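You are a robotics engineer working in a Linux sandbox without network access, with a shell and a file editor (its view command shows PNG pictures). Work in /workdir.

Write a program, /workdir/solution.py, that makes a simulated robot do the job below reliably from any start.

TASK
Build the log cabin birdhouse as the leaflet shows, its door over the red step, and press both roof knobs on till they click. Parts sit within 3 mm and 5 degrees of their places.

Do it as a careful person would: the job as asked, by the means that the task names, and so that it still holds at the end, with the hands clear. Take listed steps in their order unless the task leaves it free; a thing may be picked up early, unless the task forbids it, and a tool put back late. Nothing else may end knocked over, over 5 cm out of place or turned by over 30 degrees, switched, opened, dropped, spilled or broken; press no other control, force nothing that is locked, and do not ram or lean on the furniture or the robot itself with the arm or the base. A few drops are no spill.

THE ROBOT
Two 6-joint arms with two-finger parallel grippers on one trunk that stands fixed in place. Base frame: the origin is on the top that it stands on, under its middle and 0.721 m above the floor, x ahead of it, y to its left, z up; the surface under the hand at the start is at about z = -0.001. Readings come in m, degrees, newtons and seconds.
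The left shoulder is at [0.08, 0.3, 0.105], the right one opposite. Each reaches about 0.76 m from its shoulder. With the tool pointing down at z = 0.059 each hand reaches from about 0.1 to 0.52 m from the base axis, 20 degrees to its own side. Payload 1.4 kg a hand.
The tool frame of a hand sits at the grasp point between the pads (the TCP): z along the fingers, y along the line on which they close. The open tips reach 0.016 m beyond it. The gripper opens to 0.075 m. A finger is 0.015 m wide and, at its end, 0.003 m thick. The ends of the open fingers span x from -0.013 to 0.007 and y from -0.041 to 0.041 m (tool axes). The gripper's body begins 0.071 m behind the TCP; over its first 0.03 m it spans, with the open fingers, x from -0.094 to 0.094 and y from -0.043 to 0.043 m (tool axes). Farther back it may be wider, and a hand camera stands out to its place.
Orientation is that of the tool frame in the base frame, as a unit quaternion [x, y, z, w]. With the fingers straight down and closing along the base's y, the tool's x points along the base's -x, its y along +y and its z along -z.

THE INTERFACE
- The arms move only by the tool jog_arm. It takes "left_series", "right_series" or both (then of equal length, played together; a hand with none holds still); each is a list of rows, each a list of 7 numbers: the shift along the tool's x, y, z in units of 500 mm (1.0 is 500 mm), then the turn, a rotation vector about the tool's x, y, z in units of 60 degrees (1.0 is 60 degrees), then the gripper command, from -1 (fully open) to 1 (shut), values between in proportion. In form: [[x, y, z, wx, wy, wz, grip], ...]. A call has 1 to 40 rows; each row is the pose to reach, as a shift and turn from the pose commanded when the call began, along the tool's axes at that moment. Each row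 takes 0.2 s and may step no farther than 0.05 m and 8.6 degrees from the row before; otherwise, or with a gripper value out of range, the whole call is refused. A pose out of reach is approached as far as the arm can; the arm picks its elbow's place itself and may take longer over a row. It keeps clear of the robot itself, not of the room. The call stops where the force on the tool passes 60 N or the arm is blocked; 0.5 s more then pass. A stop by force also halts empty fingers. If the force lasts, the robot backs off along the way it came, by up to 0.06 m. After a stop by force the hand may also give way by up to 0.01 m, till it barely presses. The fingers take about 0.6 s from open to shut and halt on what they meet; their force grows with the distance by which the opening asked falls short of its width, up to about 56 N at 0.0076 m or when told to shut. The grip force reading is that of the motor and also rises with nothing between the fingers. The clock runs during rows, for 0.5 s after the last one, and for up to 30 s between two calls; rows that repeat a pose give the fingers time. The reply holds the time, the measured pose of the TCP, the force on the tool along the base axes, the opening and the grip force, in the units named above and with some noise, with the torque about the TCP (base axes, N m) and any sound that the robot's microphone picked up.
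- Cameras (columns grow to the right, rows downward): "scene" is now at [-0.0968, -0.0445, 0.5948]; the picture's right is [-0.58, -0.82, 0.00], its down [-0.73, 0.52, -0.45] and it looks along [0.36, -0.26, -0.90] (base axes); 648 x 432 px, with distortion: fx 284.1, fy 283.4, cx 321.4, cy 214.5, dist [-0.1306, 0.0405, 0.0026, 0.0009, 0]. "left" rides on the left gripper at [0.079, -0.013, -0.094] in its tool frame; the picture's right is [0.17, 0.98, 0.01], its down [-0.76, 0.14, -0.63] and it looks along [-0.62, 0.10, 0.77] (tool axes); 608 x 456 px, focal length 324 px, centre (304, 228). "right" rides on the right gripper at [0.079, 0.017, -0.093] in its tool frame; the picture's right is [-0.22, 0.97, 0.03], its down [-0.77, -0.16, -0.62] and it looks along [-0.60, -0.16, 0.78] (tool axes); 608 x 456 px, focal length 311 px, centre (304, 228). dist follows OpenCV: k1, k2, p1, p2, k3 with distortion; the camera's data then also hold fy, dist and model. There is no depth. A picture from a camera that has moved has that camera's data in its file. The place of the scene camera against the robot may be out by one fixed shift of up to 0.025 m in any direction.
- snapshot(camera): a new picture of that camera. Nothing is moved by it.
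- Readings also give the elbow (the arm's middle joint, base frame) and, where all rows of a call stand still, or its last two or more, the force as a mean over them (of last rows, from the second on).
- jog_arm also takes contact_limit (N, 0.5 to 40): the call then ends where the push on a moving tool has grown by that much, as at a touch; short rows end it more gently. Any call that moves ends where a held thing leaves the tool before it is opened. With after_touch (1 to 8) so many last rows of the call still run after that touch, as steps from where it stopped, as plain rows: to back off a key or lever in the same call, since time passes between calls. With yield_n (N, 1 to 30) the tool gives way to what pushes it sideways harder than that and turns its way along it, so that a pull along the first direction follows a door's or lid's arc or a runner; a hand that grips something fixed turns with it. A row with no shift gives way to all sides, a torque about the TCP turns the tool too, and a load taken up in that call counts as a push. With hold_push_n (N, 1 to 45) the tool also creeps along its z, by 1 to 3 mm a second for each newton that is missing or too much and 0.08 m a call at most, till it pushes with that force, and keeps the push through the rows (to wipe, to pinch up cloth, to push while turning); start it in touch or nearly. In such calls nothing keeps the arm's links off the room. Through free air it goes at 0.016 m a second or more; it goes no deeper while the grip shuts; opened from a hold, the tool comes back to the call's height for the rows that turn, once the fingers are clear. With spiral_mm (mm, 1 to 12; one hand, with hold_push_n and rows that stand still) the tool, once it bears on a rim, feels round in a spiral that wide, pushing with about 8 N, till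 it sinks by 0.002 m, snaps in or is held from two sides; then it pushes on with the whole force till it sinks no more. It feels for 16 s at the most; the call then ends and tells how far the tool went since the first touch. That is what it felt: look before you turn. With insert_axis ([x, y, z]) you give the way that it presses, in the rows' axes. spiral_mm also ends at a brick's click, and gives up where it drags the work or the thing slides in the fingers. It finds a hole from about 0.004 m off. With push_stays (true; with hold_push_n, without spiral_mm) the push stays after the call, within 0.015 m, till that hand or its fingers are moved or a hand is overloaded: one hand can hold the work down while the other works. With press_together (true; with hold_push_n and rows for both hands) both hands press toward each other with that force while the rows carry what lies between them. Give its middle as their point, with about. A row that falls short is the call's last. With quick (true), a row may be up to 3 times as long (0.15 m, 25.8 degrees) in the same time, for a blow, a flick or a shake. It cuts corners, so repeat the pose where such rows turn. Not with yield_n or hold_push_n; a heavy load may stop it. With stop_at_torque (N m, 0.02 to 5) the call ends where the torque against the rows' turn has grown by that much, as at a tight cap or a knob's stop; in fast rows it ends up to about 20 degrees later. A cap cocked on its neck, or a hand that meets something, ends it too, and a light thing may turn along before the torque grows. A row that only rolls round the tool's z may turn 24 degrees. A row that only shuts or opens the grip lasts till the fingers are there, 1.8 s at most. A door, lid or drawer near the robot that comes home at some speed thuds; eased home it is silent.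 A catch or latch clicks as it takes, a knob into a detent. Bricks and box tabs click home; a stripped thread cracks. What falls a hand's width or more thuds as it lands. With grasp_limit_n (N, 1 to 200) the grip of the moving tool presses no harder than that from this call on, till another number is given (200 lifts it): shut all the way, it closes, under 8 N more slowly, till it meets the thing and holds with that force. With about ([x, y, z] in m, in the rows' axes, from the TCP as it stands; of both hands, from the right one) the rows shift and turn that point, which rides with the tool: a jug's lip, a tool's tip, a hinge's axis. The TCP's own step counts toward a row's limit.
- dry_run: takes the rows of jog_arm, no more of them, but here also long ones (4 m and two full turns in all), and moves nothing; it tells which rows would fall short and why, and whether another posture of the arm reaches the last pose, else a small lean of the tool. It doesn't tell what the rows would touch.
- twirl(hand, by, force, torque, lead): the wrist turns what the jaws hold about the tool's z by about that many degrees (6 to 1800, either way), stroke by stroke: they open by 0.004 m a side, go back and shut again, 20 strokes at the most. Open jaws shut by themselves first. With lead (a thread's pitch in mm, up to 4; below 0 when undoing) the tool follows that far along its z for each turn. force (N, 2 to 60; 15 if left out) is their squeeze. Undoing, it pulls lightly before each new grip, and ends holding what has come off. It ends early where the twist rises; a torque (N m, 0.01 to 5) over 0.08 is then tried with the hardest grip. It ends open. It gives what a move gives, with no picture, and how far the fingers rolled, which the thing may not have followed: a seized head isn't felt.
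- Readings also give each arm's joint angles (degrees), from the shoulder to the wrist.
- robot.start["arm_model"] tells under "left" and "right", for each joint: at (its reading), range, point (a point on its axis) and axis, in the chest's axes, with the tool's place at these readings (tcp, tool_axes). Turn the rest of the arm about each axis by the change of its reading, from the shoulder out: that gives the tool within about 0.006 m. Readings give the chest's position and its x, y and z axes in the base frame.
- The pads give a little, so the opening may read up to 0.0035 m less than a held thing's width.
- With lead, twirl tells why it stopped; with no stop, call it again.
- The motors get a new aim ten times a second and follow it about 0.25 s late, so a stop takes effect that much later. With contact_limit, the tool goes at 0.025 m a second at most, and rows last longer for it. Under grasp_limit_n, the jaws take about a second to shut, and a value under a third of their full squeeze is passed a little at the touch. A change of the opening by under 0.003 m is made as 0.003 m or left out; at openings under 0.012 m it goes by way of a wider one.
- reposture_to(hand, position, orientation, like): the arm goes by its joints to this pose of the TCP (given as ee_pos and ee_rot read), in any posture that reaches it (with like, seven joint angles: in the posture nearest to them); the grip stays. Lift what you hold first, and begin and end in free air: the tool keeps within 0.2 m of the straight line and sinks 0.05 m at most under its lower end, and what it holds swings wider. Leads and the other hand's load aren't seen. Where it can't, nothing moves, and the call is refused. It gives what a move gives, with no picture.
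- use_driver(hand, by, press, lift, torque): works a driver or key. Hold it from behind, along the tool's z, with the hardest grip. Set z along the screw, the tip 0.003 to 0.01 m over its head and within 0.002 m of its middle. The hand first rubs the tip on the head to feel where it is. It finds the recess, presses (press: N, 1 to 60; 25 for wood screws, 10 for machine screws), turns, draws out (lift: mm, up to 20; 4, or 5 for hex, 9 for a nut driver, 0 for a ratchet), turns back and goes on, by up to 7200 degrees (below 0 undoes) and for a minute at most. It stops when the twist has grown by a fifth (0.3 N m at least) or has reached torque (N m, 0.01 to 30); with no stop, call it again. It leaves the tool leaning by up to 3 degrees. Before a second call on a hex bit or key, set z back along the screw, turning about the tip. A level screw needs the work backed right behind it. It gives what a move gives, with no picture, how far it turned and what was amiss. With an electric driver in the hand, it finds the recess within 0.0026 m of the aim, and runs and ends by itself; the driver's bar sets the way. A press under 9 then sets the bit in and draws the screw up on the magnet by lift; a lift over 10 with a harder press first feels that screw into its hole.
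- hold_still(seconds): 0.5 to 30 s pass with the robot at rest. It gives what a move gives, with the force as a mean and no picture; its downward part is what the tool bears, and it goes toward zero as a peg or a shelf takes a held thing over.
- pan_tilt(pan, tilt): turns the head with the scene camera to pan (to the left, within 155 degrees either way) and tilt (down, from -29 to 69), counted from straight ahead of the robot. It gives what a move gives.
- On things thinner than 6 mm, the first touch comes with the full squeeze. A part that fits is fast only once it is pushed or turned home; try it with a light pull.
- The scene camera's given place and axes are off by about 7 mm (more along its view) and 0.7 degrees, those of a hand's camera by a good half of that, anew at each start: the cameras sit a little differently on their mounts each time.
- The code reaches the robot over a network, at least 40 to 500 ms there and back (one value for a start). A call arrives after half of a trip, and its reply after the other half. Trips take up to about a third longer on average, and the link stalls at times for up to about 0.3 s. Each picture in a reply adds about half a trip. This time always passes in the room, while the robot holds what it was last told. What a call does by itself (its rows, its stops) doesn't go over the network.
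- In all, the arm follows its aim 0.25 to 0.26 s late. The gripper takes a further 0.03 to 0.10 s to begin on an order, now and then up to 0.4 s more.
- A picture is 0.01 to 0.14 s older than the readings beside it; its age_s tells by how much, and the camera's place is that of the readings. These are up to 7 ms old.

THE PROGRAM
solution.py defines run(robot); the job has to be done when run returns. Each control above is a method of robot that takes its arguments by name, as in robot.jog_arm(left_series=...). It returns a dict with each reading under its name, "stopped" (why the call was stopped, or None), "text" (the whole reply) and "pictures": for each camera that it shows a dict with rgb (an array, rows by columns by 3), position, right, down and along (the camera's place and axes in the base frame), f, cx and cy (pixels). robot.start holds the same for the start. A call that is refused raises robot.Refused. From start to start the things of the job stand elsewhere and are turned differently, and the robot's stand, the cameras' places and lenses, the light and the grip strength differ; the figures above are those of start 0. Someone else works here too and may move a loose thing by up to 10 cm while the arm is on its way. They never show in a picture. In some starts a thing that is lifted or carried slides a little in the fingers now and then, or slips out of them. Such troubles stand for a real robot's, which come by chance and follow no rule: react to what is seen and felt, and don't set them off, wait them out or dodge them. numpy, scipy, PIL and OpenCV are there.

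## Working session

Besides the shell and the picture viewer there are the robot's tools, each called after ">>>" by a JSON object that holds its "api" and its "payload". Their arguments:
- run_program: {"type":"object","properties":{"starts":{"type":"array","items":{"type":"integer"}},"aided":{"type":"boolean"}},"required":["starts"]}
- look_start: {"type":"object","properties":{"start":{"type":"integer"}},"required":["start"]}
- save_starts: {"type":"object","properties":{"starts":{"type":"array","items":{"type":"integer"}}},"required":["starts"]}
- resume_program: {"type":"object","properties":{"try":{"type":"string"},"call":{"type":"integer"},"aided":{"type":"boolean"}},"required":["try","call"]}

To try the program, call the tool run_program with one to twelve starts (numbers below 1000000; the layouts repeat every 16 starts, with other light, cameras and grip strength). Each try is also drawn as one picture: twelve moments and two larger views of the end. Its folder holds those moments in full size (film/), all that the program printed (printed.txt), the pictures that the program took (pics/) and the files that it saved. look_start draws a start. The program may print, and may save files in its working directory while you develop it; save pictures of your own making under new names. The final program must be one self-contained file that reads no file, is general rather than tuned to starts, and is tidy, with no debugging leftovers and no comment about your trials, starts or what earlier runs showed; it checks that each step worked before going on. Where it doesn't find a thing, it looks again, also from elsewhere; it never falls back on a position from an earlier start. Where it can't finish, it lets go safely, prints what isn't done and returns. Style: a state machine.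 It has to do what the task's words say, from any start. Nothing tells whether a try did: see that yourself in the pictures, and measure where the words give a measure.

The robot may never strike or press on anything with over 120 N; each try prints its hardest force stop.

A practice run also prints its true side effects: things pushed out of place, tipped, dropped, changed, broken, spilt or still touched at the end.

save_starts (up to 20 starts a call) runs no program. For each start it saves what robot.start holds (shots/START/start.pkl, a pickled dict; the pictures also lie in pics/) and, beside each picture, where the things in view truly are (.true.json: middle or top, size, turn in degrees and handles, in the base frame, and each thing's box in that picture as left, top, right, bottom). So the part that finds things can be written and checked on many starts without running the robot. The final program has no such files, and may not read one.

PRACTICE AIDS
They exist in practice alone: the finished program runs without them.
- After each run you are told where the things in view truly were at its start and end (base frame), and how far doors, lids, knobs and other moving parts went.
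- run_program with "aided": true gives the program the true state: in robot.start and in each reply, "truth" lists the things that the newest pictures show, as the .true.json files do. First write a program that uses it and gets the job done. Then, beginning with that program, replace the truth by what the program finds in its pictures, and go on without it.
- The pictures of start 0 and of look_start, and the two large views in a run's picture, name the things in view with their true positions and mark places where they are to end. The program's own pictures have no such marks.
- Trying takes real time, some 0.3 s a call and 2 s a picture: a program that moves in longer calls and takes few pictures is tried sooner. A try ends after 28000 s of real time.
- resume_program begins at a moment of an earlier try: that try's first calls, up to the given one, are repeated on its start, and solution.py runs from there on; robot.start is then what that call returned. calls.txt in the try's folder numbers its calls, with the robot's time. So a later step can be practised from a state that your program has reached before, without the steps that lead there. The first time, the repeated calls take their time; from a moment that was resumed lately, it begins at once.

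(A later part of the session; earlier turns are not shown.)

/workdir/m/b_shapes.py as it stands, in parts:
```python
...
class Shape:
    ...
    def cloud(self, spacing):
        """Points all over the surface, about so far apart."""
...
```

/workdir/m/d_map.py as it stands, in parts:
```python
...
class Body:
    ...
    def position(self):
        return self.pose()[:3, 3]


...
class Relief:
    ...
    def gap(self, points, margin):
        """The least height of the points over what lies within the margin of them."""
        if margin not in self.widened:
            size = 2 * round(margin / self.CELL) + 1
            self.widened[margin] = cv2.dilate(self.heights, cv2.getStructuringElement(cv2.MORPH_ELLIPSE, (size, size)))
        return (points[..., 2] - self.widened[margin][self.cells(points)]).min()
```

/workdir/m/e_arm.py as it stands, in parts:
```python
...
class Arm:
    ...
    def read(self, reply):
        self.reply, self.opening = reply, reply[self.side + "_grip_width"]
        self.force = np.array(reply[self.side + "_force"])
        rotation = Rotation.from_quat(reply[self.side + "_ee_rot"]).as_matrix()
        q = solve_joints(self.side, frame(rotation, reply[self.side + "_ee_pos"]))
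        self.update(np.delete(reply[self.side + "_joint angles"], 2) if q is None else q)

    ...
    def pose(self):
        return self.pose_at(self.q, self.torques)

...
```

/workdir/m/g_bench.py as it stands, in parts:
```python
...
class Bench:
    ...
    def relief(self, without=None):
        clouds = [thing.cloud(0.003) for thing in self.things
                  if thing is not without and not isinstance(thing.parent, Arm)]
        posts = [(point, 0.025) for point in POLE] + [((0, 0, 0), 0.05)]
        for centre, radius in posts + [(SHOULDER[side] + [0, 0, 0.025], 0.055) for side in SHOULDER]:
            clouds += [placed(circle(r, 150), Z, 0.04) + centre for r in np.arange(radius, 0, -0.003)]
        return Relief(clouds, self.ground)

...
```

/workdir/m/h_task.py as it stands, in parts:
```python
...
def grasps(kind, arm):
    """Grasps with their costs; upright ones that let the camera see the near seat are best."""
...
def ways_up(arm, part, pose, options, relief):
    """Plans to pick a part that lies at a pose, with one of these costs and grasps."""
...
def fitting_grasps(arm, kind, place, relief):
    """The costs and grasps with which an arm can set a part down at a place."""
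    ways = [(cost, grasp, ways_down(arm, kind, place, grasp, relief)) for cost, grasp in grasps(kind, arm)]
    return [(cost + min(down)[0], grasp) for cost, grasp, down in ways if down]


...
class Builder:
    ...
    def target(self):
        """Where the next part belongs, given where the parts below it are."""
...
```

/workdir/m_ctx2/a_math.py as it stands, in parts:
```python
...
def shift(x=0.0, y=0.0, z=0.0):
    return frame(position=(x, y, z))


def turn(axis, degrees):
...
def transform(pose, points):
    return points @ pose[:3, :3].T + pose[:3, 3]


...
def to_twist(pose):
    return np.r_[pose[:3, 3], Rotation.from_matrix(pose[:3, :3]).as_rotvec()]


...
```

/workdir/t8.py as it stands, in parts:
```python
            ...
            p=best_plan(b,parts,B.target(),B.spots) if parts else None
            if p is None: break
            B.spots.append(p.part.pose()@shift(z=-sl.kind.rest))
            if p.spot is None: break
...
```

```bash
cd /workdir && sed -i 's/\[self.cells(points)\]).min()/[self.cells(points)]).min(initial=1)/' m/d_map.py; export OMP_NUM_THREADS=1 OPENBLAS_NUM_THREADS=1; (python t8.py 0 1 2 3 4 5 6 7 & python t8.py 8 9 10 11 12 13 14 15; wait) 2>&1 | tail -20
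```

```text
0 7s l0.7 l1.7 s0.5 s0.3 l0.6 l1.5 s0.3 s0.4 l0.6 l1.3 s0.6 s2.1 g0.4p0 g0.4p0 r1.9p14 k0.7p7 k1.5p14
8 12s l0.6 l1.7 s0.5 s0.4 l0.6 l1.5 s0.9 s1.1 l0.7 l2.1 s2.0 s2.1 g0.5p0 g0.5p0 r1.6p14 k0.7p7 kNONE
1 7s l0.7 l0.7 s0.5 s1.4 l0.6 l0.7 s0.6 s1.2 l1.4 l2.4 s0.6 s1.0 g0.4p0 g0.6p0 r2.0p0 k0.7p7 k0.7p7
9 7s l1.6 l0.9 s0.2 s0.2 l1.5 l0.9 s0.3 s0.3 l1.2 l1.0 s0.7 s2.1 g0.5p0 g0.6p0 r1.4p7 k1.4p14 k1.5p14
2 7s l0.8 l1.1 s0.3 s0.3 l0.9 l1.0 s0.3 s1.1 l1.0 l1.3 s2.9 L3.3> s0.3 g0.6p0 g0.6p0 r0.7p7 k1.4p14 k1.5p14
10 6s l0.7 l0.3 s1.1 s0.5 l0.4 l0.4 s1.3 s2.0 l0.4 l0.5 s2.9 s2.8 g0.2p0 g0.3p0 r2.3p14 kNONE kNONE
3 7s l0.5 l0.9 s0.1 s0.3 l0.5 l1.1 s0.9 s1.7 lNONE lNONE s2.3 L4.3> s2.4 g0.5p0 g0.5p0 r1.2p7 k1.4p14 k1.4p14
11 7s l1.2 l1.3 s0.2 s0.2 l1.3 l1.3 s1.5 s2.1 l1.7 l3.5 s3.0 L3.4> s0.2 g0.9p0 g0.9p0 r1.2p7 k1.4p14 k1.4p14
4 7s l0.3 l0.3 s1.2 s0.5 l0.4 l0.6 s1.0 s0.6 l2.0 R5.1> l0.3 s1.1 s1.7 g0.1p0 g0.1p0 r1.7p0 k0.7p7 k2.3p7
12 8s l0.2 l0.1 s0.5 s0.9 l0.2 l0.2 s3.6 L3.6> s0.7 l0.3 l0.6 L3.6> s0.8 L3.6> s0.7 g0.2p0 g0.2p0 r1.7p0 kNONE kNONE
5 9s l0.5 l0.5 s0.2 L3.5> s0.3 l0.5 l0.5 L3.5> s0.2 L3.6> s0.3 l0.9 l2.2 sNONE sNONE g0.4p0 g0.4p0 r1.3p7 k1.4p14 k2.2p21
13 7s l0.7 l0.9 s0.8 s0.9 l0.8 l0.9 s2.2 s3.3 l1.6 l2.7 L5.6> s3.3 sNONE g1.2p0 g1.3p0 r1.9p0 k1.4p14 k1.4p14
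6 8s l0.5 l1.5 s0.2 s0.3 l0.5 l1.3 s1.0 s2.7 l0.6 l1.9 L3.3> s0.2 L3.3> s0.2 g0.5p0 g0.5p0 r1.5p14 k0.8p7 k2.1p21
14 8s l0.5 l0.9 s0.8 s0.9 l0.6 l1.6 s2.6 s3.4 l2.8 l4.4 L3.6> s0.8 L3.7> s0.8 g0.6p0 g0.6p0 r1.0p7 k1.4p14 k1.1p7
7 6s l0.3 l0.4 s0.5 s1.5 l0.3 l0.3 s1.2 s2.9 l0.4 l1.1 s3.5 L4.1> s1.8 g0.2p0 g0.2p0 r2.4p0 kNONE kNONE
15 6s l0.6 l1.8 s0.4 s0.3 l0.6 l1.5 s0.3 s0.3 l0.6 l2.5 s0.6 s2.1 g0.4p0 g0.5p0 r1.7p14 kNONE kNONE
```

```bash
cd /workdir && python - <<'E'
s=open('t8.py').read()
s=s.replace("            if p is None: break\n","""            if p is None and parts:
                rel=b.relief();op=fitting_grasps(b.right,sl.kind,B.target(),rel);print(sl.name,'options',len(op),B.target()[:3,3])
                for pt in parts:
                    for arm in b.arms:
                        pl=ways_up(arm,pt,pt.pose(),list(grasps(sl.kind,arm)),b.relief(pt));print('  ',arm.side,pt.position(),len(pl),sorted({round(float(np.degrees(to_twist(turn(X,180)@q.grasp)[4]))) for q in pl}))
                for sp in B.spots:
                    pl=sp@shift(z=sl.kind.rest)
                    if sp[1,3]>-.25:print('   spot',sp[:3,3],'%.3f'%rel.gap(transform(pl,sl.kind.shape.cloud(.005)),.004),len(ways_up(b.right,pt,pl,op,rel)),[sorted({round(float(np.degrees(to_twist(turn(X,180)@g)[4]))) for _,g in fitting_grasps(a,sl.kind,pl,rel)}) for a in b.arms[1:]])
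                break
            if p is None: break
""")
open('t9.py','w').write(s)
E
python t9.py 5 13 8 2>&1 | cut -c1-150 | head -60
```

```text
short log 5 options 21 [ 0.34 -0.27  0.08]
   right [0.4  0.03 0.02] 0 []
   left [0.4  0.03 0.02] 2 [0, 7]
   right [0.39 0.07 0.02] 0 []
   left [0.39 0.07 0.02] 4 [0, 7]
   spot [ 0.41 -0.02  0.01] 0.006 15 [[-28, -21, -14, -7, 0]]
   spot [0.41 0.22 0.01] 0.006 0 [[-28, -21, -14, -7, 0, 7, 14]]
   spot [ 0.41 -0.02  0.01] 0.006 15 [[-28, -21, -14, -7, 0]]
   spot [0.4  0.17 0.01] 0.006 0 [[-28, -21, -14, -7, 0, 7, 14]]
   spot [ 0.41 -0.02  0.01] 0.006 15 [[-28, -21, -14, -7, 0]]
   spot [0.4  0.12 0.01] 0.006 0 [[-14, -7, 0, 7, 14]]
   spot [ 0.41 -0.02  0.01] 0.006 15 [[-28, -21, -14, -7, 0]]
short log 6 options 20 [ 0.34 -0.15  0.08]
   right [0.39 0.07 0.02] 0 []
   left [0.39 0.07 0.02] 4 [0, 7]
   spot [ 0.41 -0.02  0.01] 0.006 15 [[-28, -21, -14, -7, 0]]
   spot [0.41 0.22 0.01] 0.006 0 [[-28, -21, -14, -7, 0, 7, 14]]
   spot [ 0.41 -0.02  0.01] 0.006 15 [[-28, -21, -14, -7, 0]]
   spot [0.4  0.17 0.01] 0.006 0 [[-28, -21, -14, -7, 0, 7, 14]]
   spot [ 0.41 -0.02  0.01] 0.006 15 [[-28, -21, -14, -7, 0]]
   spot [0.4  0.12 0.01] 0.006 0 [[-14, -7, 0, 7, 14]]
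   spot [ 0.41 -0.02  0.01] 0.006 15 [[-28, -21, -14, -7, 0]]
5 11s l0.5 l0.5 s0.2 L3.5> s0.3 l0.5 l0.5 L3.5> s0.2 L3.6> s0.3 l0.9 l2.2 sNONE sNONE g0.4p0 g0.4p0 r1.3p7 k1.4p14 k2.2p21
short log 6 options 27 [ 0.46 -0.32  0.08]
   right [ 0.47 -0.08  0.02] 0 []
   left [ 0.47 -0.08  0.02] 0 []
   spot [ 0.48 -0.18  0.01] 0.006 15 [[]]
   spot [ 0.48 -0.12  0.01] 0.006 3 [[]]
   spot [ 0.5  -0.04  0.01] 0.006 1 [[]]
   spot [0.5  0.03 0.01] 0.006 5 [[-28, -21, -14]]
   spot [0.52 0.07 0.01] 0.006 0 [[-28, -21, -14]]
   spot [0.5  0.03 0.01] 0.006 5 [[-28, -21, -14]]
13 7s l0.7 l0.9 s0.8 s0.9 l0.8 l0.9 s2.2 s3.3 l1.6 l2.7 L5.6> s3.3 sNONE g1.2p0 g1.3p0 r1.9p0 k1.4p14 k1.4p14
knob 2 options 3 [ 0.2  -0.24  0.16]
   right [-0.08 -0.07  0.  ] 0 []
   left [-0.08 -0.07  0.  ] 0 []
   spot [ 0.33 -0.03  0.01] 0.006 30 [[-28, -21, -14, -7, 0, 7, 14, 21, 28]]
   spot [0.32 0.06 0.01] 0.006 44 [[-28, -21, -14, -7, 0, 7, 14, 21, 28]]
   spot [0.3  0.   0.01] 0.006 34 [[-28, -21, -14, -7, 0, 7, 14, 21, 28]]
   spot [0.31 0.1  0.01] 0.006 38 [[-28, -21, -14, -7, 0, 7, 14, 21, 28]]
   spot [0.28 0.18 0.01] 0.006 15 [[-28, -21, -14, -7, 0, 7, 14, 21, 28]]
   spot [0.29 0.15 0.01] 0.006 30 [[-28, -21, -14, -7, 0, 7, 14, 21, 28]]
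   spot [ 0.12 -0.    0.01] 0.006 28 [[-28, -21, -14, -7, 0, 7, 14, 21, 28]]
   spot [ 0.2  -0.    0.01] 0.006 33 [[-28, -21, -14, -7, 0, 7, 14, 21, 28]]
   spot [0.18 0.14 0.  ] 0.003 41 [[-28, -21, -14, -7, 0, 7, 14, 21, 28]]
8 13s l0.6 l1.7 s0.5 s0.4 l0.6 l1.5 s0.9 s1.1 l0.7 l2.1 s2.0 s2.1 g0.5p0 g0.5p0 r1.6p14 k0.7p7 kNONE
```

```bash
cd /workdir && wc -l m/*.py && cat build.py
```

```text
  127 m/a_math.py
  248 m/b_shapes.py
  217 m/c_vision.py
  186 m/d_map.py
   62 m/d_plan.py
  264 m/e_arm.py
   96 m/f_find.py
  172 m/g_bench.py
  531 m/h_task.py
   66 m/z_dev.py
 1969 total
import glob,sys,re,pickle,base64
final='final' in sys.argv
src=''
for f in sorted(glob.glob('/workdir/m/[a-y]_*.py')): src+=open(f).read()
if final: src=''.join(l for l in src.splitlines(True) if not l.rstrip().endswith('#dev'))
else:
    src+=open('/workdir/m/z_dev.py').read()
    for a in sys.argv[1:]:
        if '=' in a: src+=a+'\n'
        if '@' in a:   # runs/NNN_startK@call
            d,c=a.split('@');ck=pickle.load(open(f'/workdir/runs/{d}/ck.pkl','rb'));c=max(k for k in ck if k<=int(c));print('resume at call',c)
            pickle.dump((c,ck[c]),open('/workdir/resume.pkl','wb'))
            src+="import base64\nRESUME=(%d,base64.b64decode(%r))\n"%(c,base64.b64encode(ck[c]))
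open('/workdir/solution.py','w').write(src);compile(src,'solution.py','exec');print(len(src.splitlines()),'lines',len(src)//1000,'kB')
```

```bash
cd /workdir && cat m/h_task.py
```

```text
# --------------------------------------------------------------------------------- planning

FINGER_END = FINGER.hulls[0].points
CLEARANCE = 0.013


def grasp_pose(kind, offset, pitch):
    """The tool in the frame of a part: offset along it toward the camera, and pitched."""
    tool = turn(X, 180) @ turn(Y, pitch)
    middle = transform(tool, np.array([-0.002, 0, 0.009]))
    return shift(offset - middle[0], 0, kind.tips - transform(tool, FINGER_END)[:, 2].min()) @ tool


def grasps(kind, arm):
    """Grasps with their costs; upright ones that let the camera see the near seat are best."""
    for (rank, offset), pitch in itertools.product(enumerate(kind.offsets), (0, 7, -7, 14, -14, 21, -21, 28, -28)):
        grasp = grasp_pose(kind, offset, pitch)
        corner = transform(inverse(grasp @ arm.camera.local()), kind.seats[-1] * [1, 1, 0] + [0.012, 0, 0.008])
        unseen = kind is not KNOB and corner[1] / corner[2] < -arm.half_view
        yield abs(pitch) / 10 + rank / 3 + unseen, grasp


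def yaws(kind):
    """The turns of a part that make no difference."""
    return range(0, 360, kind.period or 15)


def tool_over(arm, kind, place, grasp, height):
    """The tool that holds a part so high over its place; a roof may tilt about the pegs for it."""
    tool = shift(z=height) @ place @ grasp
    if kind is not ROOF:
        return tool
    pivot = transform(place, kind.seats.mean(0)) - [0, 0, np.clip(kind.travel - height, 0, 0.022) / 2]
    leant = arm.leaning(tool, pivot, 4 + 300 * max(height, 0), place[:3, 0])
    return tool if leant is None else leant


def awkwardness(arm, low, high, relief, opening, margin=2.5):
    """The cost of coming down from one tool pose to another; None if the arm can't."""
    angles = [arm.angles_for(pose, margin) for pose in (low, high)]
    if any(q is None for q in angles) or not all(arm.fits(pose, relief, opening) for pose in (low, high)):
        return None
    if not arm.links_fit(angles[0], relief):
        return None
    _, _, elbow, _, _, roll = angles[0]
    return abs(roll) / 200 + max(0, 45 - elbow) / 20 + max(0, elbow - 125) / 15


def ways_down(arm, kind, place, grasp, relief, margin=2.5):
    """Costs and turns with which an arm can set a part down at a place."""
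    ways = []
    for yaw in yaws(kind):
        low, high = (tool_over(arm, kind, place @ turn(Z, yaw), grasp, z) for z in (0, kind.travel + 0.008))
        cost = awkwardness(arm, low, high, relief, kind.width + 0.01, 1 if kind is ROOF else margin)
        if cost is not None:
            ways.append((cost + lean(inverse(place @ turn(Z, yaw) @ grasp) @ high) / 5, yaw))
    return ways


class Plan:
    """Which arm takes which part with what grasp, and the spot that it goes to, if not to the house."""

    def __init__(self, cost, arm, part, yaw, grasp, spot=None):
        self.cost, self.arm, self.part, self.yaw, self.grasp, self.spot = cost, arm, part, yaw, grasp, spot

    def pick_pose(self):
        return self.part.pose() @ turn(Z, self.yaw) @ self.grasp


def ways_up(arm, part, pose, options, relief):
    """Plans to pick a part that lies at a pose, with one of these costs and grasps."""
    plans = []
    for (cost, grasp), yaw in itertools.product(options, yaws(part.kind)):
        low = pose @ turn(Z, yaw) @ grasp
        extra = awkwardness(arm, low, shift(z=0.03) @ low, relief, part.kind.width + CLEARANCE)
        if extra is not None:
            extra += sum(2 * np.exp(-norm(to_twist(inverse(failed) @ low) / spread(20, 30)) ** 2) + 0.5
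                         for side, failed in part.failures if side == arm.side)
            plans.append(Plan(cost + extra, arm, part, yaw, grasp))
    return plans


def fitting_grasps(arm, kind, place, relief):
    """The costs and grasps with which an arm can set a part down at a place."""
    ways = [(cost, grasp, ways_down(arm, kind, place, grasp, relief)) for cost, grasp in grasps(kind, arm)]
    return [(cost + min(down)[0], grasp) for cost, grasp, down in ways if down]


def cheapest(plans):
    return min(plans, key=lambda plan: plan.cost, default=None)


def best_plan(bench, parts, target, spots):
    """The easiest way to get one of the parts to the target, if need be by way of a free spot."""
    kind, right, relief = parts[0].kind, bench.right, bench.relief()
    options = fitting_grasps(right, kind, target, relief)
    reliefs = {part: bench.relief(part) for part in parts}
    plans = [plan for part in parts for plan in ways_up(right, part, part.pose(), options, reliefs[part])]
    if not plans or cheapest(plans).cost > 4:
        for spot in spots:
            place = spot @ shift(z=kind.rest)
            onward = cheapest(ways_up(right, Thing(Belief(), kind, place, np.zeros(6)), place, options, relief))
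            if onward is None or relief.gap(transform(place, kind.shape.cloud(0.005)), 0.004) < 0:
                continue
            for arm in bench.arms:
                handovers = fitting_grasps(arm, kind, place, relief)
                for part in parts:
                    for plan in ways_up(arm, part, part.pose(), handovers, reliefs[part]):
                        plan.cost, plan.spot = (plan.cost + onward.cost) / 2 + 3, place
                        plans.append(plan)
    return cheapest(plans)


# ---------------------------------------------------------------------------- state machine

SEATED = spread([0.6, 0.6, 0.25], [1.0, 0.2, 0.4])
GRIPPED = spread([1.2, 0.4, 1.2], [1.5, 1.0, 0.5])


class Builder:
    """Each state is a method that does one step, checks it and returns the next state."""

    def __init__(self, robot):
        self.robot, self.bench = robot, Bench(robot)
        self.slots, self.spots, self.plan, self.yaw = leaflet_steps(), [], None, 0
        self.working, self.setbacks = set(self.bench.arms), 0

    def run(self):
        state = self.overlook
        state = dev_resume(self, state)  #dev
        while state:
            dbg('==', state.__name__, self.slot.name if self.slot else '', 't=%.0f' % max(a.reply['t'] for a in self.bench.arms), 'call', CALLS[0])  #dev
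            try:
                state = state()
            except (Setback, self.robot.Refused) as setback:
                print(f"{state.__name__}: {setback}")
                dbg('!! SETBACK', setback)  #dev
                state = None
            state = dev_hook(self, state)  #dev

    # The house

    @property
    def slot(self):
        """The next empty slot."""
        return next((slot for slot in self.slots if slot.part is None), None)

    def target(self):
        """Where the next part belongs, given where the parts below it are."""
        slot = self.slot
        points = np.array([transform(support.part.local() @ inverse(support.nominal), point) if support else point
                           for support, point in zip(slot.supports, transform(slot.nominal, slot.kind.seats))])
        along = points[-1] - points[0]
        rotation = turn(Z, np.degrees(np.arctan2(along[1], along[0])))
        return self.bench.house.pose() @ shift(*points.mean(0)) @ rotation @ shift(*-slot.kind.seats.mean(0))

    def measure_seat(self, view):
        """Measures the house and the parts that carry the next one."""
        fit = self.bench.measure_house(view)
        for support in filter(None, self.slot.supports):
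            view.measure(support.part, PEG if self.slot.kind is KNOB else None)
        return fit

    # Getting about

    def use(self, arm):
        """Gets the other arm out of the way."""
        for other in self.working - {arm}:
            self.park(other)
        self.working = {arm}

    def park(self, arm):
        if not any(self.station(arm, azimuth, 0.25, 0.22) for azimuth in (-55, -80, -30)):
            raise Setback("an arm can't get out of the way")

    def station(self, arm, azimuth, radius, height):
        """Goes to a place over the table, given as seen from the arm's shoulder; False if it can't."""
        pose = shift(*SHOULDER[arm.side][:2], height) @ turn(Z, MIRROR[arm.side] * azimuth) @ shift(radius) @ TOOL_DOWN
        return arm.reach([arm.leaning(pose, margin=3)], self.bench.relief())

    def viewpoint(self, arm, point, aside=0, distance=0.25, azimuth=None):
        """Looks at a point from that azimuth, or from so far aside of the arm's own, as nearly as can be."""
        self.use(arm)
        if azimuth is None:
            x, y, _ = -arm.outward(point)
            azimuth = np.degrees(np.arctan2(y, x)) + aside
        aim = transform(arm.camera.local(), np.array([0, -0.28, 0.96]))
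        aims = [arm.camera.local()[:3, 3] + (aim - arm.camera.local()[:3, 3]) * (distance + more) for more in (0, 0.05)]
        poses = (arm.leaning(shift(*point) @ turn(Z, azimuth + off) @ turn(X, 180) @ shift(*-aim), point, margin=3)
                 for off in (0, 20, -20, 40, -40, 70, -70, 100, -100, 140, -140) for aim in aims)
        return self.bench.look(arm) if arm.reach(poses, self.bench.relief()) else None

    def standing_off(self, arm, pose, height, aside=(0, 0, 0)):
        """Looks from above a working pose, set back so that the camera sees all of the work."""
        poses = (arm.leaning(shift(*aside) @ shift(z=height + extra) @ pose @ shift(back))
                 for extra in (0, 0.015, 0.035, 0.06) for back in (0.02, 0))
        if not arm.reach(poses, self.bench.relief()):
            raise Setback("there is no clear way")
        return self.bench.look(arm)

    def examine(self, view, sure=0.5):
        if view:
            self.bench.register(view)
            self.bench.discover(view, sure)

    def sweep(self, arm, azimuths, radius, kinds):
        """Looks over the table from these stations, and closer wherever a missing thing may be."""
        bench = self.bench
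        for azimuth in azimuths:
            if bench.missing(kinds):
                self.use(arm)
                if arm.opening > 0.01:
                    arm.set_fingers(0.002)
                if self.station(arm, azimuth, radius, 0.19) or self.station(arm, azimuth, radius, 0.24):
                    self.examine(bench.look(arm))

    def follow_hints(self, kinds, most=8):
        for _ in range(most):
            point = self.bench.next_hint(kinds)
            if point is None:
                return
            dbg('   hint', point * 1000)  #dev
            left = point[1] > 0 and norm(point[:2] - SHOULDER["right"][:2]) > 0.5 - 0.2 * (point[0] < 0.12)
            arm = self.bench.left if left else self.bench.right
            if left:
                self.calibrate_left()
            if arm.opening > 0.01:
                arm.set_fingers(0.002)
            self.examine(self.viewpoint(arm, point), 0.44)

    def calibrate_left(self):
        """Before its first work, the left arm learns its errors from what the right one has found."""
        arm = self.bench.left
        if not arm.calibrated:
            self.use(arm)
            for azimuth in (50, 75, 25):
                if self.station(arm, azimuth, 0.25, 0.19):
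                    self.examine(self.bench.look(arm))
            arm.calibrated = True

    # States that look round

    def overlook(self):
        """The scene camera's first look, with the right arm to one side and then to the other."""
        bench = self.bench
        for arm in bench.arms:
            fingers = Body(bench.belief, arm, np.eye(4), spread(0.2, 0.1))
            view = View(self.robot.start["pictures"][arm.side], arm.camera, [])
            view.measure(fingers, hand_shape(arm.opening, FINGER), [], spread(0.4, 0.8), 0.012)
            arm.set_fingers(0.002)
        self.use(bench.right)
        for azimuth, pan, tilt in ((50, -72, 69), (-70, -12, 66)):
            self.station(bench.right, azimuth, 0.25, 0.19)
            self.examine(bench.overview(pan, tilt))
        return self.calibrate

    def calibrate(self):
        """Looks at the floor from three sides, which tells the right arm's errors."""
        bench, seen = self.bench, 0
        for aside, distance in ((0, 0.27), (70, 0.24), (-70, 0.24), (35, 0.27), (-35, 0.27)):
            if bench.house is None:
                self.follow_hints([FLOOR], 3)
                self.sweep(bench.right, (-25, 0, 25, -50, 50), 0.18, [FLOOR])
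            if bench.house is None:
                raise Setback("the floor can't be found")
            view = self.viewpoint(bench.right, bench.house.position(), aside, distance)
            if view and bench.measure_house(view):
                seen += 1
            elif view:
                bench.forget(bench.house)
                bench.discover(view)
            if seen == 3:
                return self.survey
        raise Setback("the floor can't be measured")

    def survey(self):
        bench = self.bench
        self.sweep(bench.right, (-22, -48, -74, -100), 0.23, [ROOF, LONG_LOG])
        self.follow_hints([ROOF, LONG_LOG])
        self.sweep(bench.right, (5, 32, 58), 0.23, PARTS)
        self.follow_hints(PARTS)
        if not bench.missing([ROOF, GABLE]):
            bench.ground = 0
        return self.choose

    def search(self):
        """Looks everywhere for a part of the kind that is needed next."""
        bench, kinds = self.bench, [self.slot.kind]
        self.follow_hints(kinds)
        for azimuth, pan, tilt in ((-70, -12, 66), (50, -72, 69)):
            if bench.missing(kinds) and kinds[0] not in LOGS:
                self.use(bench.right)
                self.station(bench.right, azimuth, 0.25, 0.24)
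                self.examine(bench.overview(pan, tilt))
                self.follow_hints(kinds)
        for radius in (0.2, 0.3):
            self.sweep(bench.right, range(70, -120, -24), radius, kinds)
            self.follow_hints(kinds)
            if bench.missing(kinds):
                self.calibrate_left()
                self.sweep(bench.left, range(95, -10, -24), radius, kinds)
                self.follow_hints(kinds)
        if bench.missing(kinds):
            raise Setback(f"a {kinds[0].name} can't be found")
        return self.choose

    def find_door(self):
        """Looks at the gables' faces till it is plain which one has the door."""
        for side, gable in itertools.product((90, -90), self.bench.loose(GABLE)):
            if self.door_gable() is None:
                point = gable.position() + [0, 0, 0.03]
                x, y, _ = -self.bench.right.outward(point)
                azimuths = sorted((heading(gable.pose()) + side, heading(gable.pose()) - side),
                                  key=lambda azimuth: -side * (x * np.cos(np.radians(azimuth)) + y * np.sin(np.radians(azimuth))))
                self.examine(self.viewpoint(self.bench.right, point, distance=0.22, azimuth=azimuths[0]))
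        if self.door_gable() is None:
            raise Setback("the door can't be made out")
        return self.choose

    def door_gable(self):
        gables = self.bench.loose(GABLE)
        marks = [np.median(gable.door_marks) if gable.door_marks else 0.5 for gable in gables]
        return gables[np.argmax(marks)] if max(marks, default=0) > 0.6 and np.ptp(marks + [0.5]) > 0.15 else None

    # States that build

    def choose(self):
        bench, slot = self.bench, self.slot
        if slot is None:
            return self.finish
        parts = bench.loose(slot.kind)
        if not parts or slot.kind is GABLE and bench.missing([GABLE]):
            return self.search
        if slot.door:
            if self.door_gable() is None:
                return self.find_door
            parts = [self.door_gable()]
        self.plan = plan = best_plan(bench, parts, self.target(), self.spots)
        if plan is None:
            raise Setback(f"no {slot.kind.name} can be reached")
        dbg('   plan', plan.arm.side, name_of(plan.part), round(plan.cost, 2), plan.yaw, plan.grasp[:3, 3] * 1000, round(180 - lean(plan.grasp)), plan.spot is not None and plan.spot[:3, 3] * 1000)  #dev
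        if plan.arm is bench.left and not plan.arm.calibrated:
            self.calibrate_left()
            return self.choose
        return self.approach

    def approach(self):
        """Goes over the part and makes sure of it and of its neighbours."""
        bench, arm, part = self.bench, self.plan.arm, self.plan.part
        self.use(arm)
        arm.set_fingers(part.kind.width + CLEARANCE)
        view = self.standing_off(arm, self.plan.pick_pose(), part.kind.standoff)
        if not view.measure(part):
            bench.forget(part)
            self.follow_hints([part.kind], 1)
            return self.choose
        bench.register(view, part)
        return self.grasp

    def grasp(self):
        arm, part = self.plan.arm, self.plan.part
        kind, goal = part.kind, self.plan.pick_pose()
        above = kind.height - kind.rest - kind.tips + 0.003 if kind is not GABLE else 0.026
        arm.move(shift(z=above + 0.009) @ goal)
        arm.move(shift(z=above) @ goal)
        arm.settle(shift(z=above) @ goal, 0.0015)
        arm.move(goal, 0.008)
        arm.settle(goal, 0.0007 if kind is KNOB else 0.001, tries=3)
        dbg('   at pick', to_twist(inverse(goal) @ arm.pose()) * U)  #dev
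        lying, tool = part.pose() @ turn(Z, self.plan.yaw), arm.pose()
        arm.set_fingers(0)
        dbg('   width', arm.opening)  #dev
        if abs(arm.opening - kind.width + 0.001) > 0.0025:
            raise Setback(f"the fingers missed the {kind.name}")
        slack = to_twist(self.plan.grasp @ inverse(tool) @ lying) * [1, 0, 1, 0, 1, 0]
        part.attach(arm, inverse(self.plan.grasp) @ from_twist(slack), GRIPPED)
        arm.held = part
        self.spots.append(lying @ shift(z=-kind.rest))
        arm.move(arm.leaning(shift(z=0.03) @ arm.pose()))
        return self.carry

    def place(self):
        """Where the part in hand is to go."""
        return (self.target() if self.plan.spot is None else self.plan.spot) @ turn(Z, self.yaw)

    def tool_over(self, height):
        part = self.plan.part
        return tool_over(self.plan.arm, part.kind, self.place(), inverse(part.local()), height)

    def measure_held(self, view):
        part = self.plan.part
        part.loosen(spread([1.5, 0, 1.5], [0, 1.5, 0]))
        if not view.measure(part):
            part.loosen(spread([6, 0.3, 4], [3, 9, 1]))
            if not view.measure(part):
                raise Setback(f"the {part.kind.name} has shifted in the hand")

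    def carry(self):
        bench, arm, part = self.bench, self.plan.arm, self.plan.part
        self.yaw = 0
        ways = ways_down(arm, part.kind, self.place(), inverse(part.local()), bench.relief(), 1)
        if not ways:
            raise Setback(f"the {part.kind.name} can't be set down as it is held")
        self.yaw = min(ways)[1]
        to_house = self.plan.spot is None
        inward = (bench.house.position() - self.place()[:3, 3]) * [1, 1, 0] * to_house * (part.kind is not KNOB)
        view = self.standing_off(arm, self.tool_over(0), max(0.04, part.kind.travel + 0.03), inward * 0.6)
        self.measure_held(view)
        if not to_house:
            bench.register(view)
            return self.set_down
        if not self.measure_seat(view) and part.kind is not ROOF:
            raise Setback("the house isn't where it was")
        return self.seat

    def set_down(self):
        """Lays the part on a free spot."""
        arm, part = self.plan.arm, self.plan.part
        arm.move(self.tool_over(0.012))
        arm.settle(self.tool_over(0.012), 0.001, tries=3)
        arm.move(self.tool_over(-0.002), 0.004, free=False)
        arm.set_fingers(part.kind.width + 0.01)
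        arm.held, part.failures = None, []
        part.attach(WORLD, self.place(), spread([2, 2, 1], [0.5, 0.5, 1.5]))
        arm.move(arm.leaning(shift(z=part.kind.standoff) @ arm.pose()))
        self.bench.register(self.bench.look(arm))
        return self.choose

    def misfit(self):
        """Where the seats of the part in hand are against their places, in the slot's axes."""
        seats = self.slot.kind.seats
        return transform(inverse(self.place()) @ self.plan.part.pose(), seats) - seats

    def line_up(self):
        """Brings the part to just over its seat, by the hand camera."""
        arm, part = self.plan.arm, self.plan.part
        travel = part.kind.travel
        arm.move(self.tool_over(travel + 0.007))
        view = self.bench.look(arm)
        dbg('   before look', self.misfit().ravel() * 1000)  #dev
        self.measure_held(view)
        self.measure_seat(view)
        dbg('   after look', self.misfit().ravel() * 1000)  #dev
        hover = self.tool_over(travel + 0.003)
        arm.move(hover)
        arm.settle(hover, 0.0004, transform(part.local(), part.kind.seats))
        dbg('   hover', self.misfit().ravel() * 1000, arm.force)  #dev

    def seen_seated(self):
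        """Whether the camera shows the part in hand to be down in its seat."""
        arm, part = self.plan.arm, self.plan.part
        arm.belief.loosen(arm.drift, spread(1.5, 0.5))
        part.loosen(spread([0.3, 0.1, 0.5], [0.5, 0.7, 0.2]))
        self.bench.house.loosen(spread([0.5, 0.5, 0], [0, 0, 0.3]))
        view = self.bench.look(arm)
        view.measure(part)
        self.measure_seat(view)
        dbg('   SEEN', self.misfit().ravel() * 1000)  #dev
        return self.misfit()[:, 2].max() < 0.002

    def seat(self):
        arm, part = self.plan.arm, self.plan.part
        travel = part.kind.travel
        if part.kind is KNOB:
            return self.press
        arm.move(arm.leaning(self.tool_over(travel + 0.016)))
        for attempt in range(5):
            self.line_up()
            for height in ramp(travel, -0.003, 0.0095):
                arm.move(self.tool_over(height), 0.003, free=False)
                dbg('   pressed', round(height * 1000), self.misfit().ravel() * 1000, arm.force)  #dev
                if self.misfit()[:, 2].mean() > height + 0.005:
                    break
            if self.seen_seated():
                return self.release
            arm.move(arm.leaning(self.tool_over(travel + 0.012)))
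            arm.belief.reset(arm.drift, arm.DRIFT_SIGMAS)
        raise Setback(f"the {part.kind.name} doesn't go in")

    def press(self):
        """Pushes the knob down its peg, harder step by step, till it clicks."""
        arm, part = self.plan.arm, self.plan.part
        self.line_up()
        rest = arm.force
        for height in np.arange(0.007, -0.04, -0.003):
            arm.move(self.tool_over(height), 0.003, free=False)
            dbg('   pressed', round(height * 1000), self.misfit().ravel() * 1000, arm.force - rest, arm.lead, [l for l in arm.reply['text'].splitlines() if 'sound' in l or 'click' in l], list(arm.reply)[-4:])  #dev
            if "click" in arm.reply["text"] or (arm.force - rest)[2] > 45:
                break
        arm.move(self.tool_over(-0.002), 0.006, free=False)
        self.seen_seated()
        return self.release

    def release(self):
        bench, arm, part, slot = self.bench, self.plan.arm, self.plan.part, self.slot
        tool = self.tool_over(0)
        arm.move(self.tool_over(-0.0005), free=False)
        arm.set_fingers(part.kind.width + 0.01)
        arm.held = None
        arm.belief.reset(arm.drift, arm.DRIFT_SIGMAS)
        part.attach(bench.house, slot.nominal, spread([1.5, 1.5, 2], [3, 1.5, 1]))
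        bench.house.loosen(spread([0.5, 0.5, 0], [0, 0, 0.3]))
        for q in arm.climb(tool, tool[2, 3] + part.kind.standoff - 0.01),:
            arm.follow(q, 0.012)
        inward = (bench.house.position() - part.position()) * [1, 1, 0]
        view = self.standing_off(arm, tool, part.kind.standoff, inward * 0.6 * (part.kind is not KNOB))
        self.measure_seat(view)
        if not view.measure(part):
            raise Setback(f"the {part.kind.name} isn't in its place")
        error = transform(inverse(slot.nominal) @ part.local(), slot.kind.seats) - slot.kind.seats
        dbg('   PLACED', error.ravel() * 1000)  #dev
        if np.abs(error).max() > 0.0028:
            raise Setback(f"the {part.kind.name} isn't seated")
        part.attach(bench.house, slot.nominal, SEATED)
        view.measure(part)
        if part.kind is ROOF:
            for support in slot.supports:
                support.part.loosen(spread(0.3, [0.7, 0, 0]))
        slot.part = part
        return self.choose

    def finish(self):
        for arm in self.working:
            self.park(arm)
        return None


def run(robot):
    Builder(robot).run()
```

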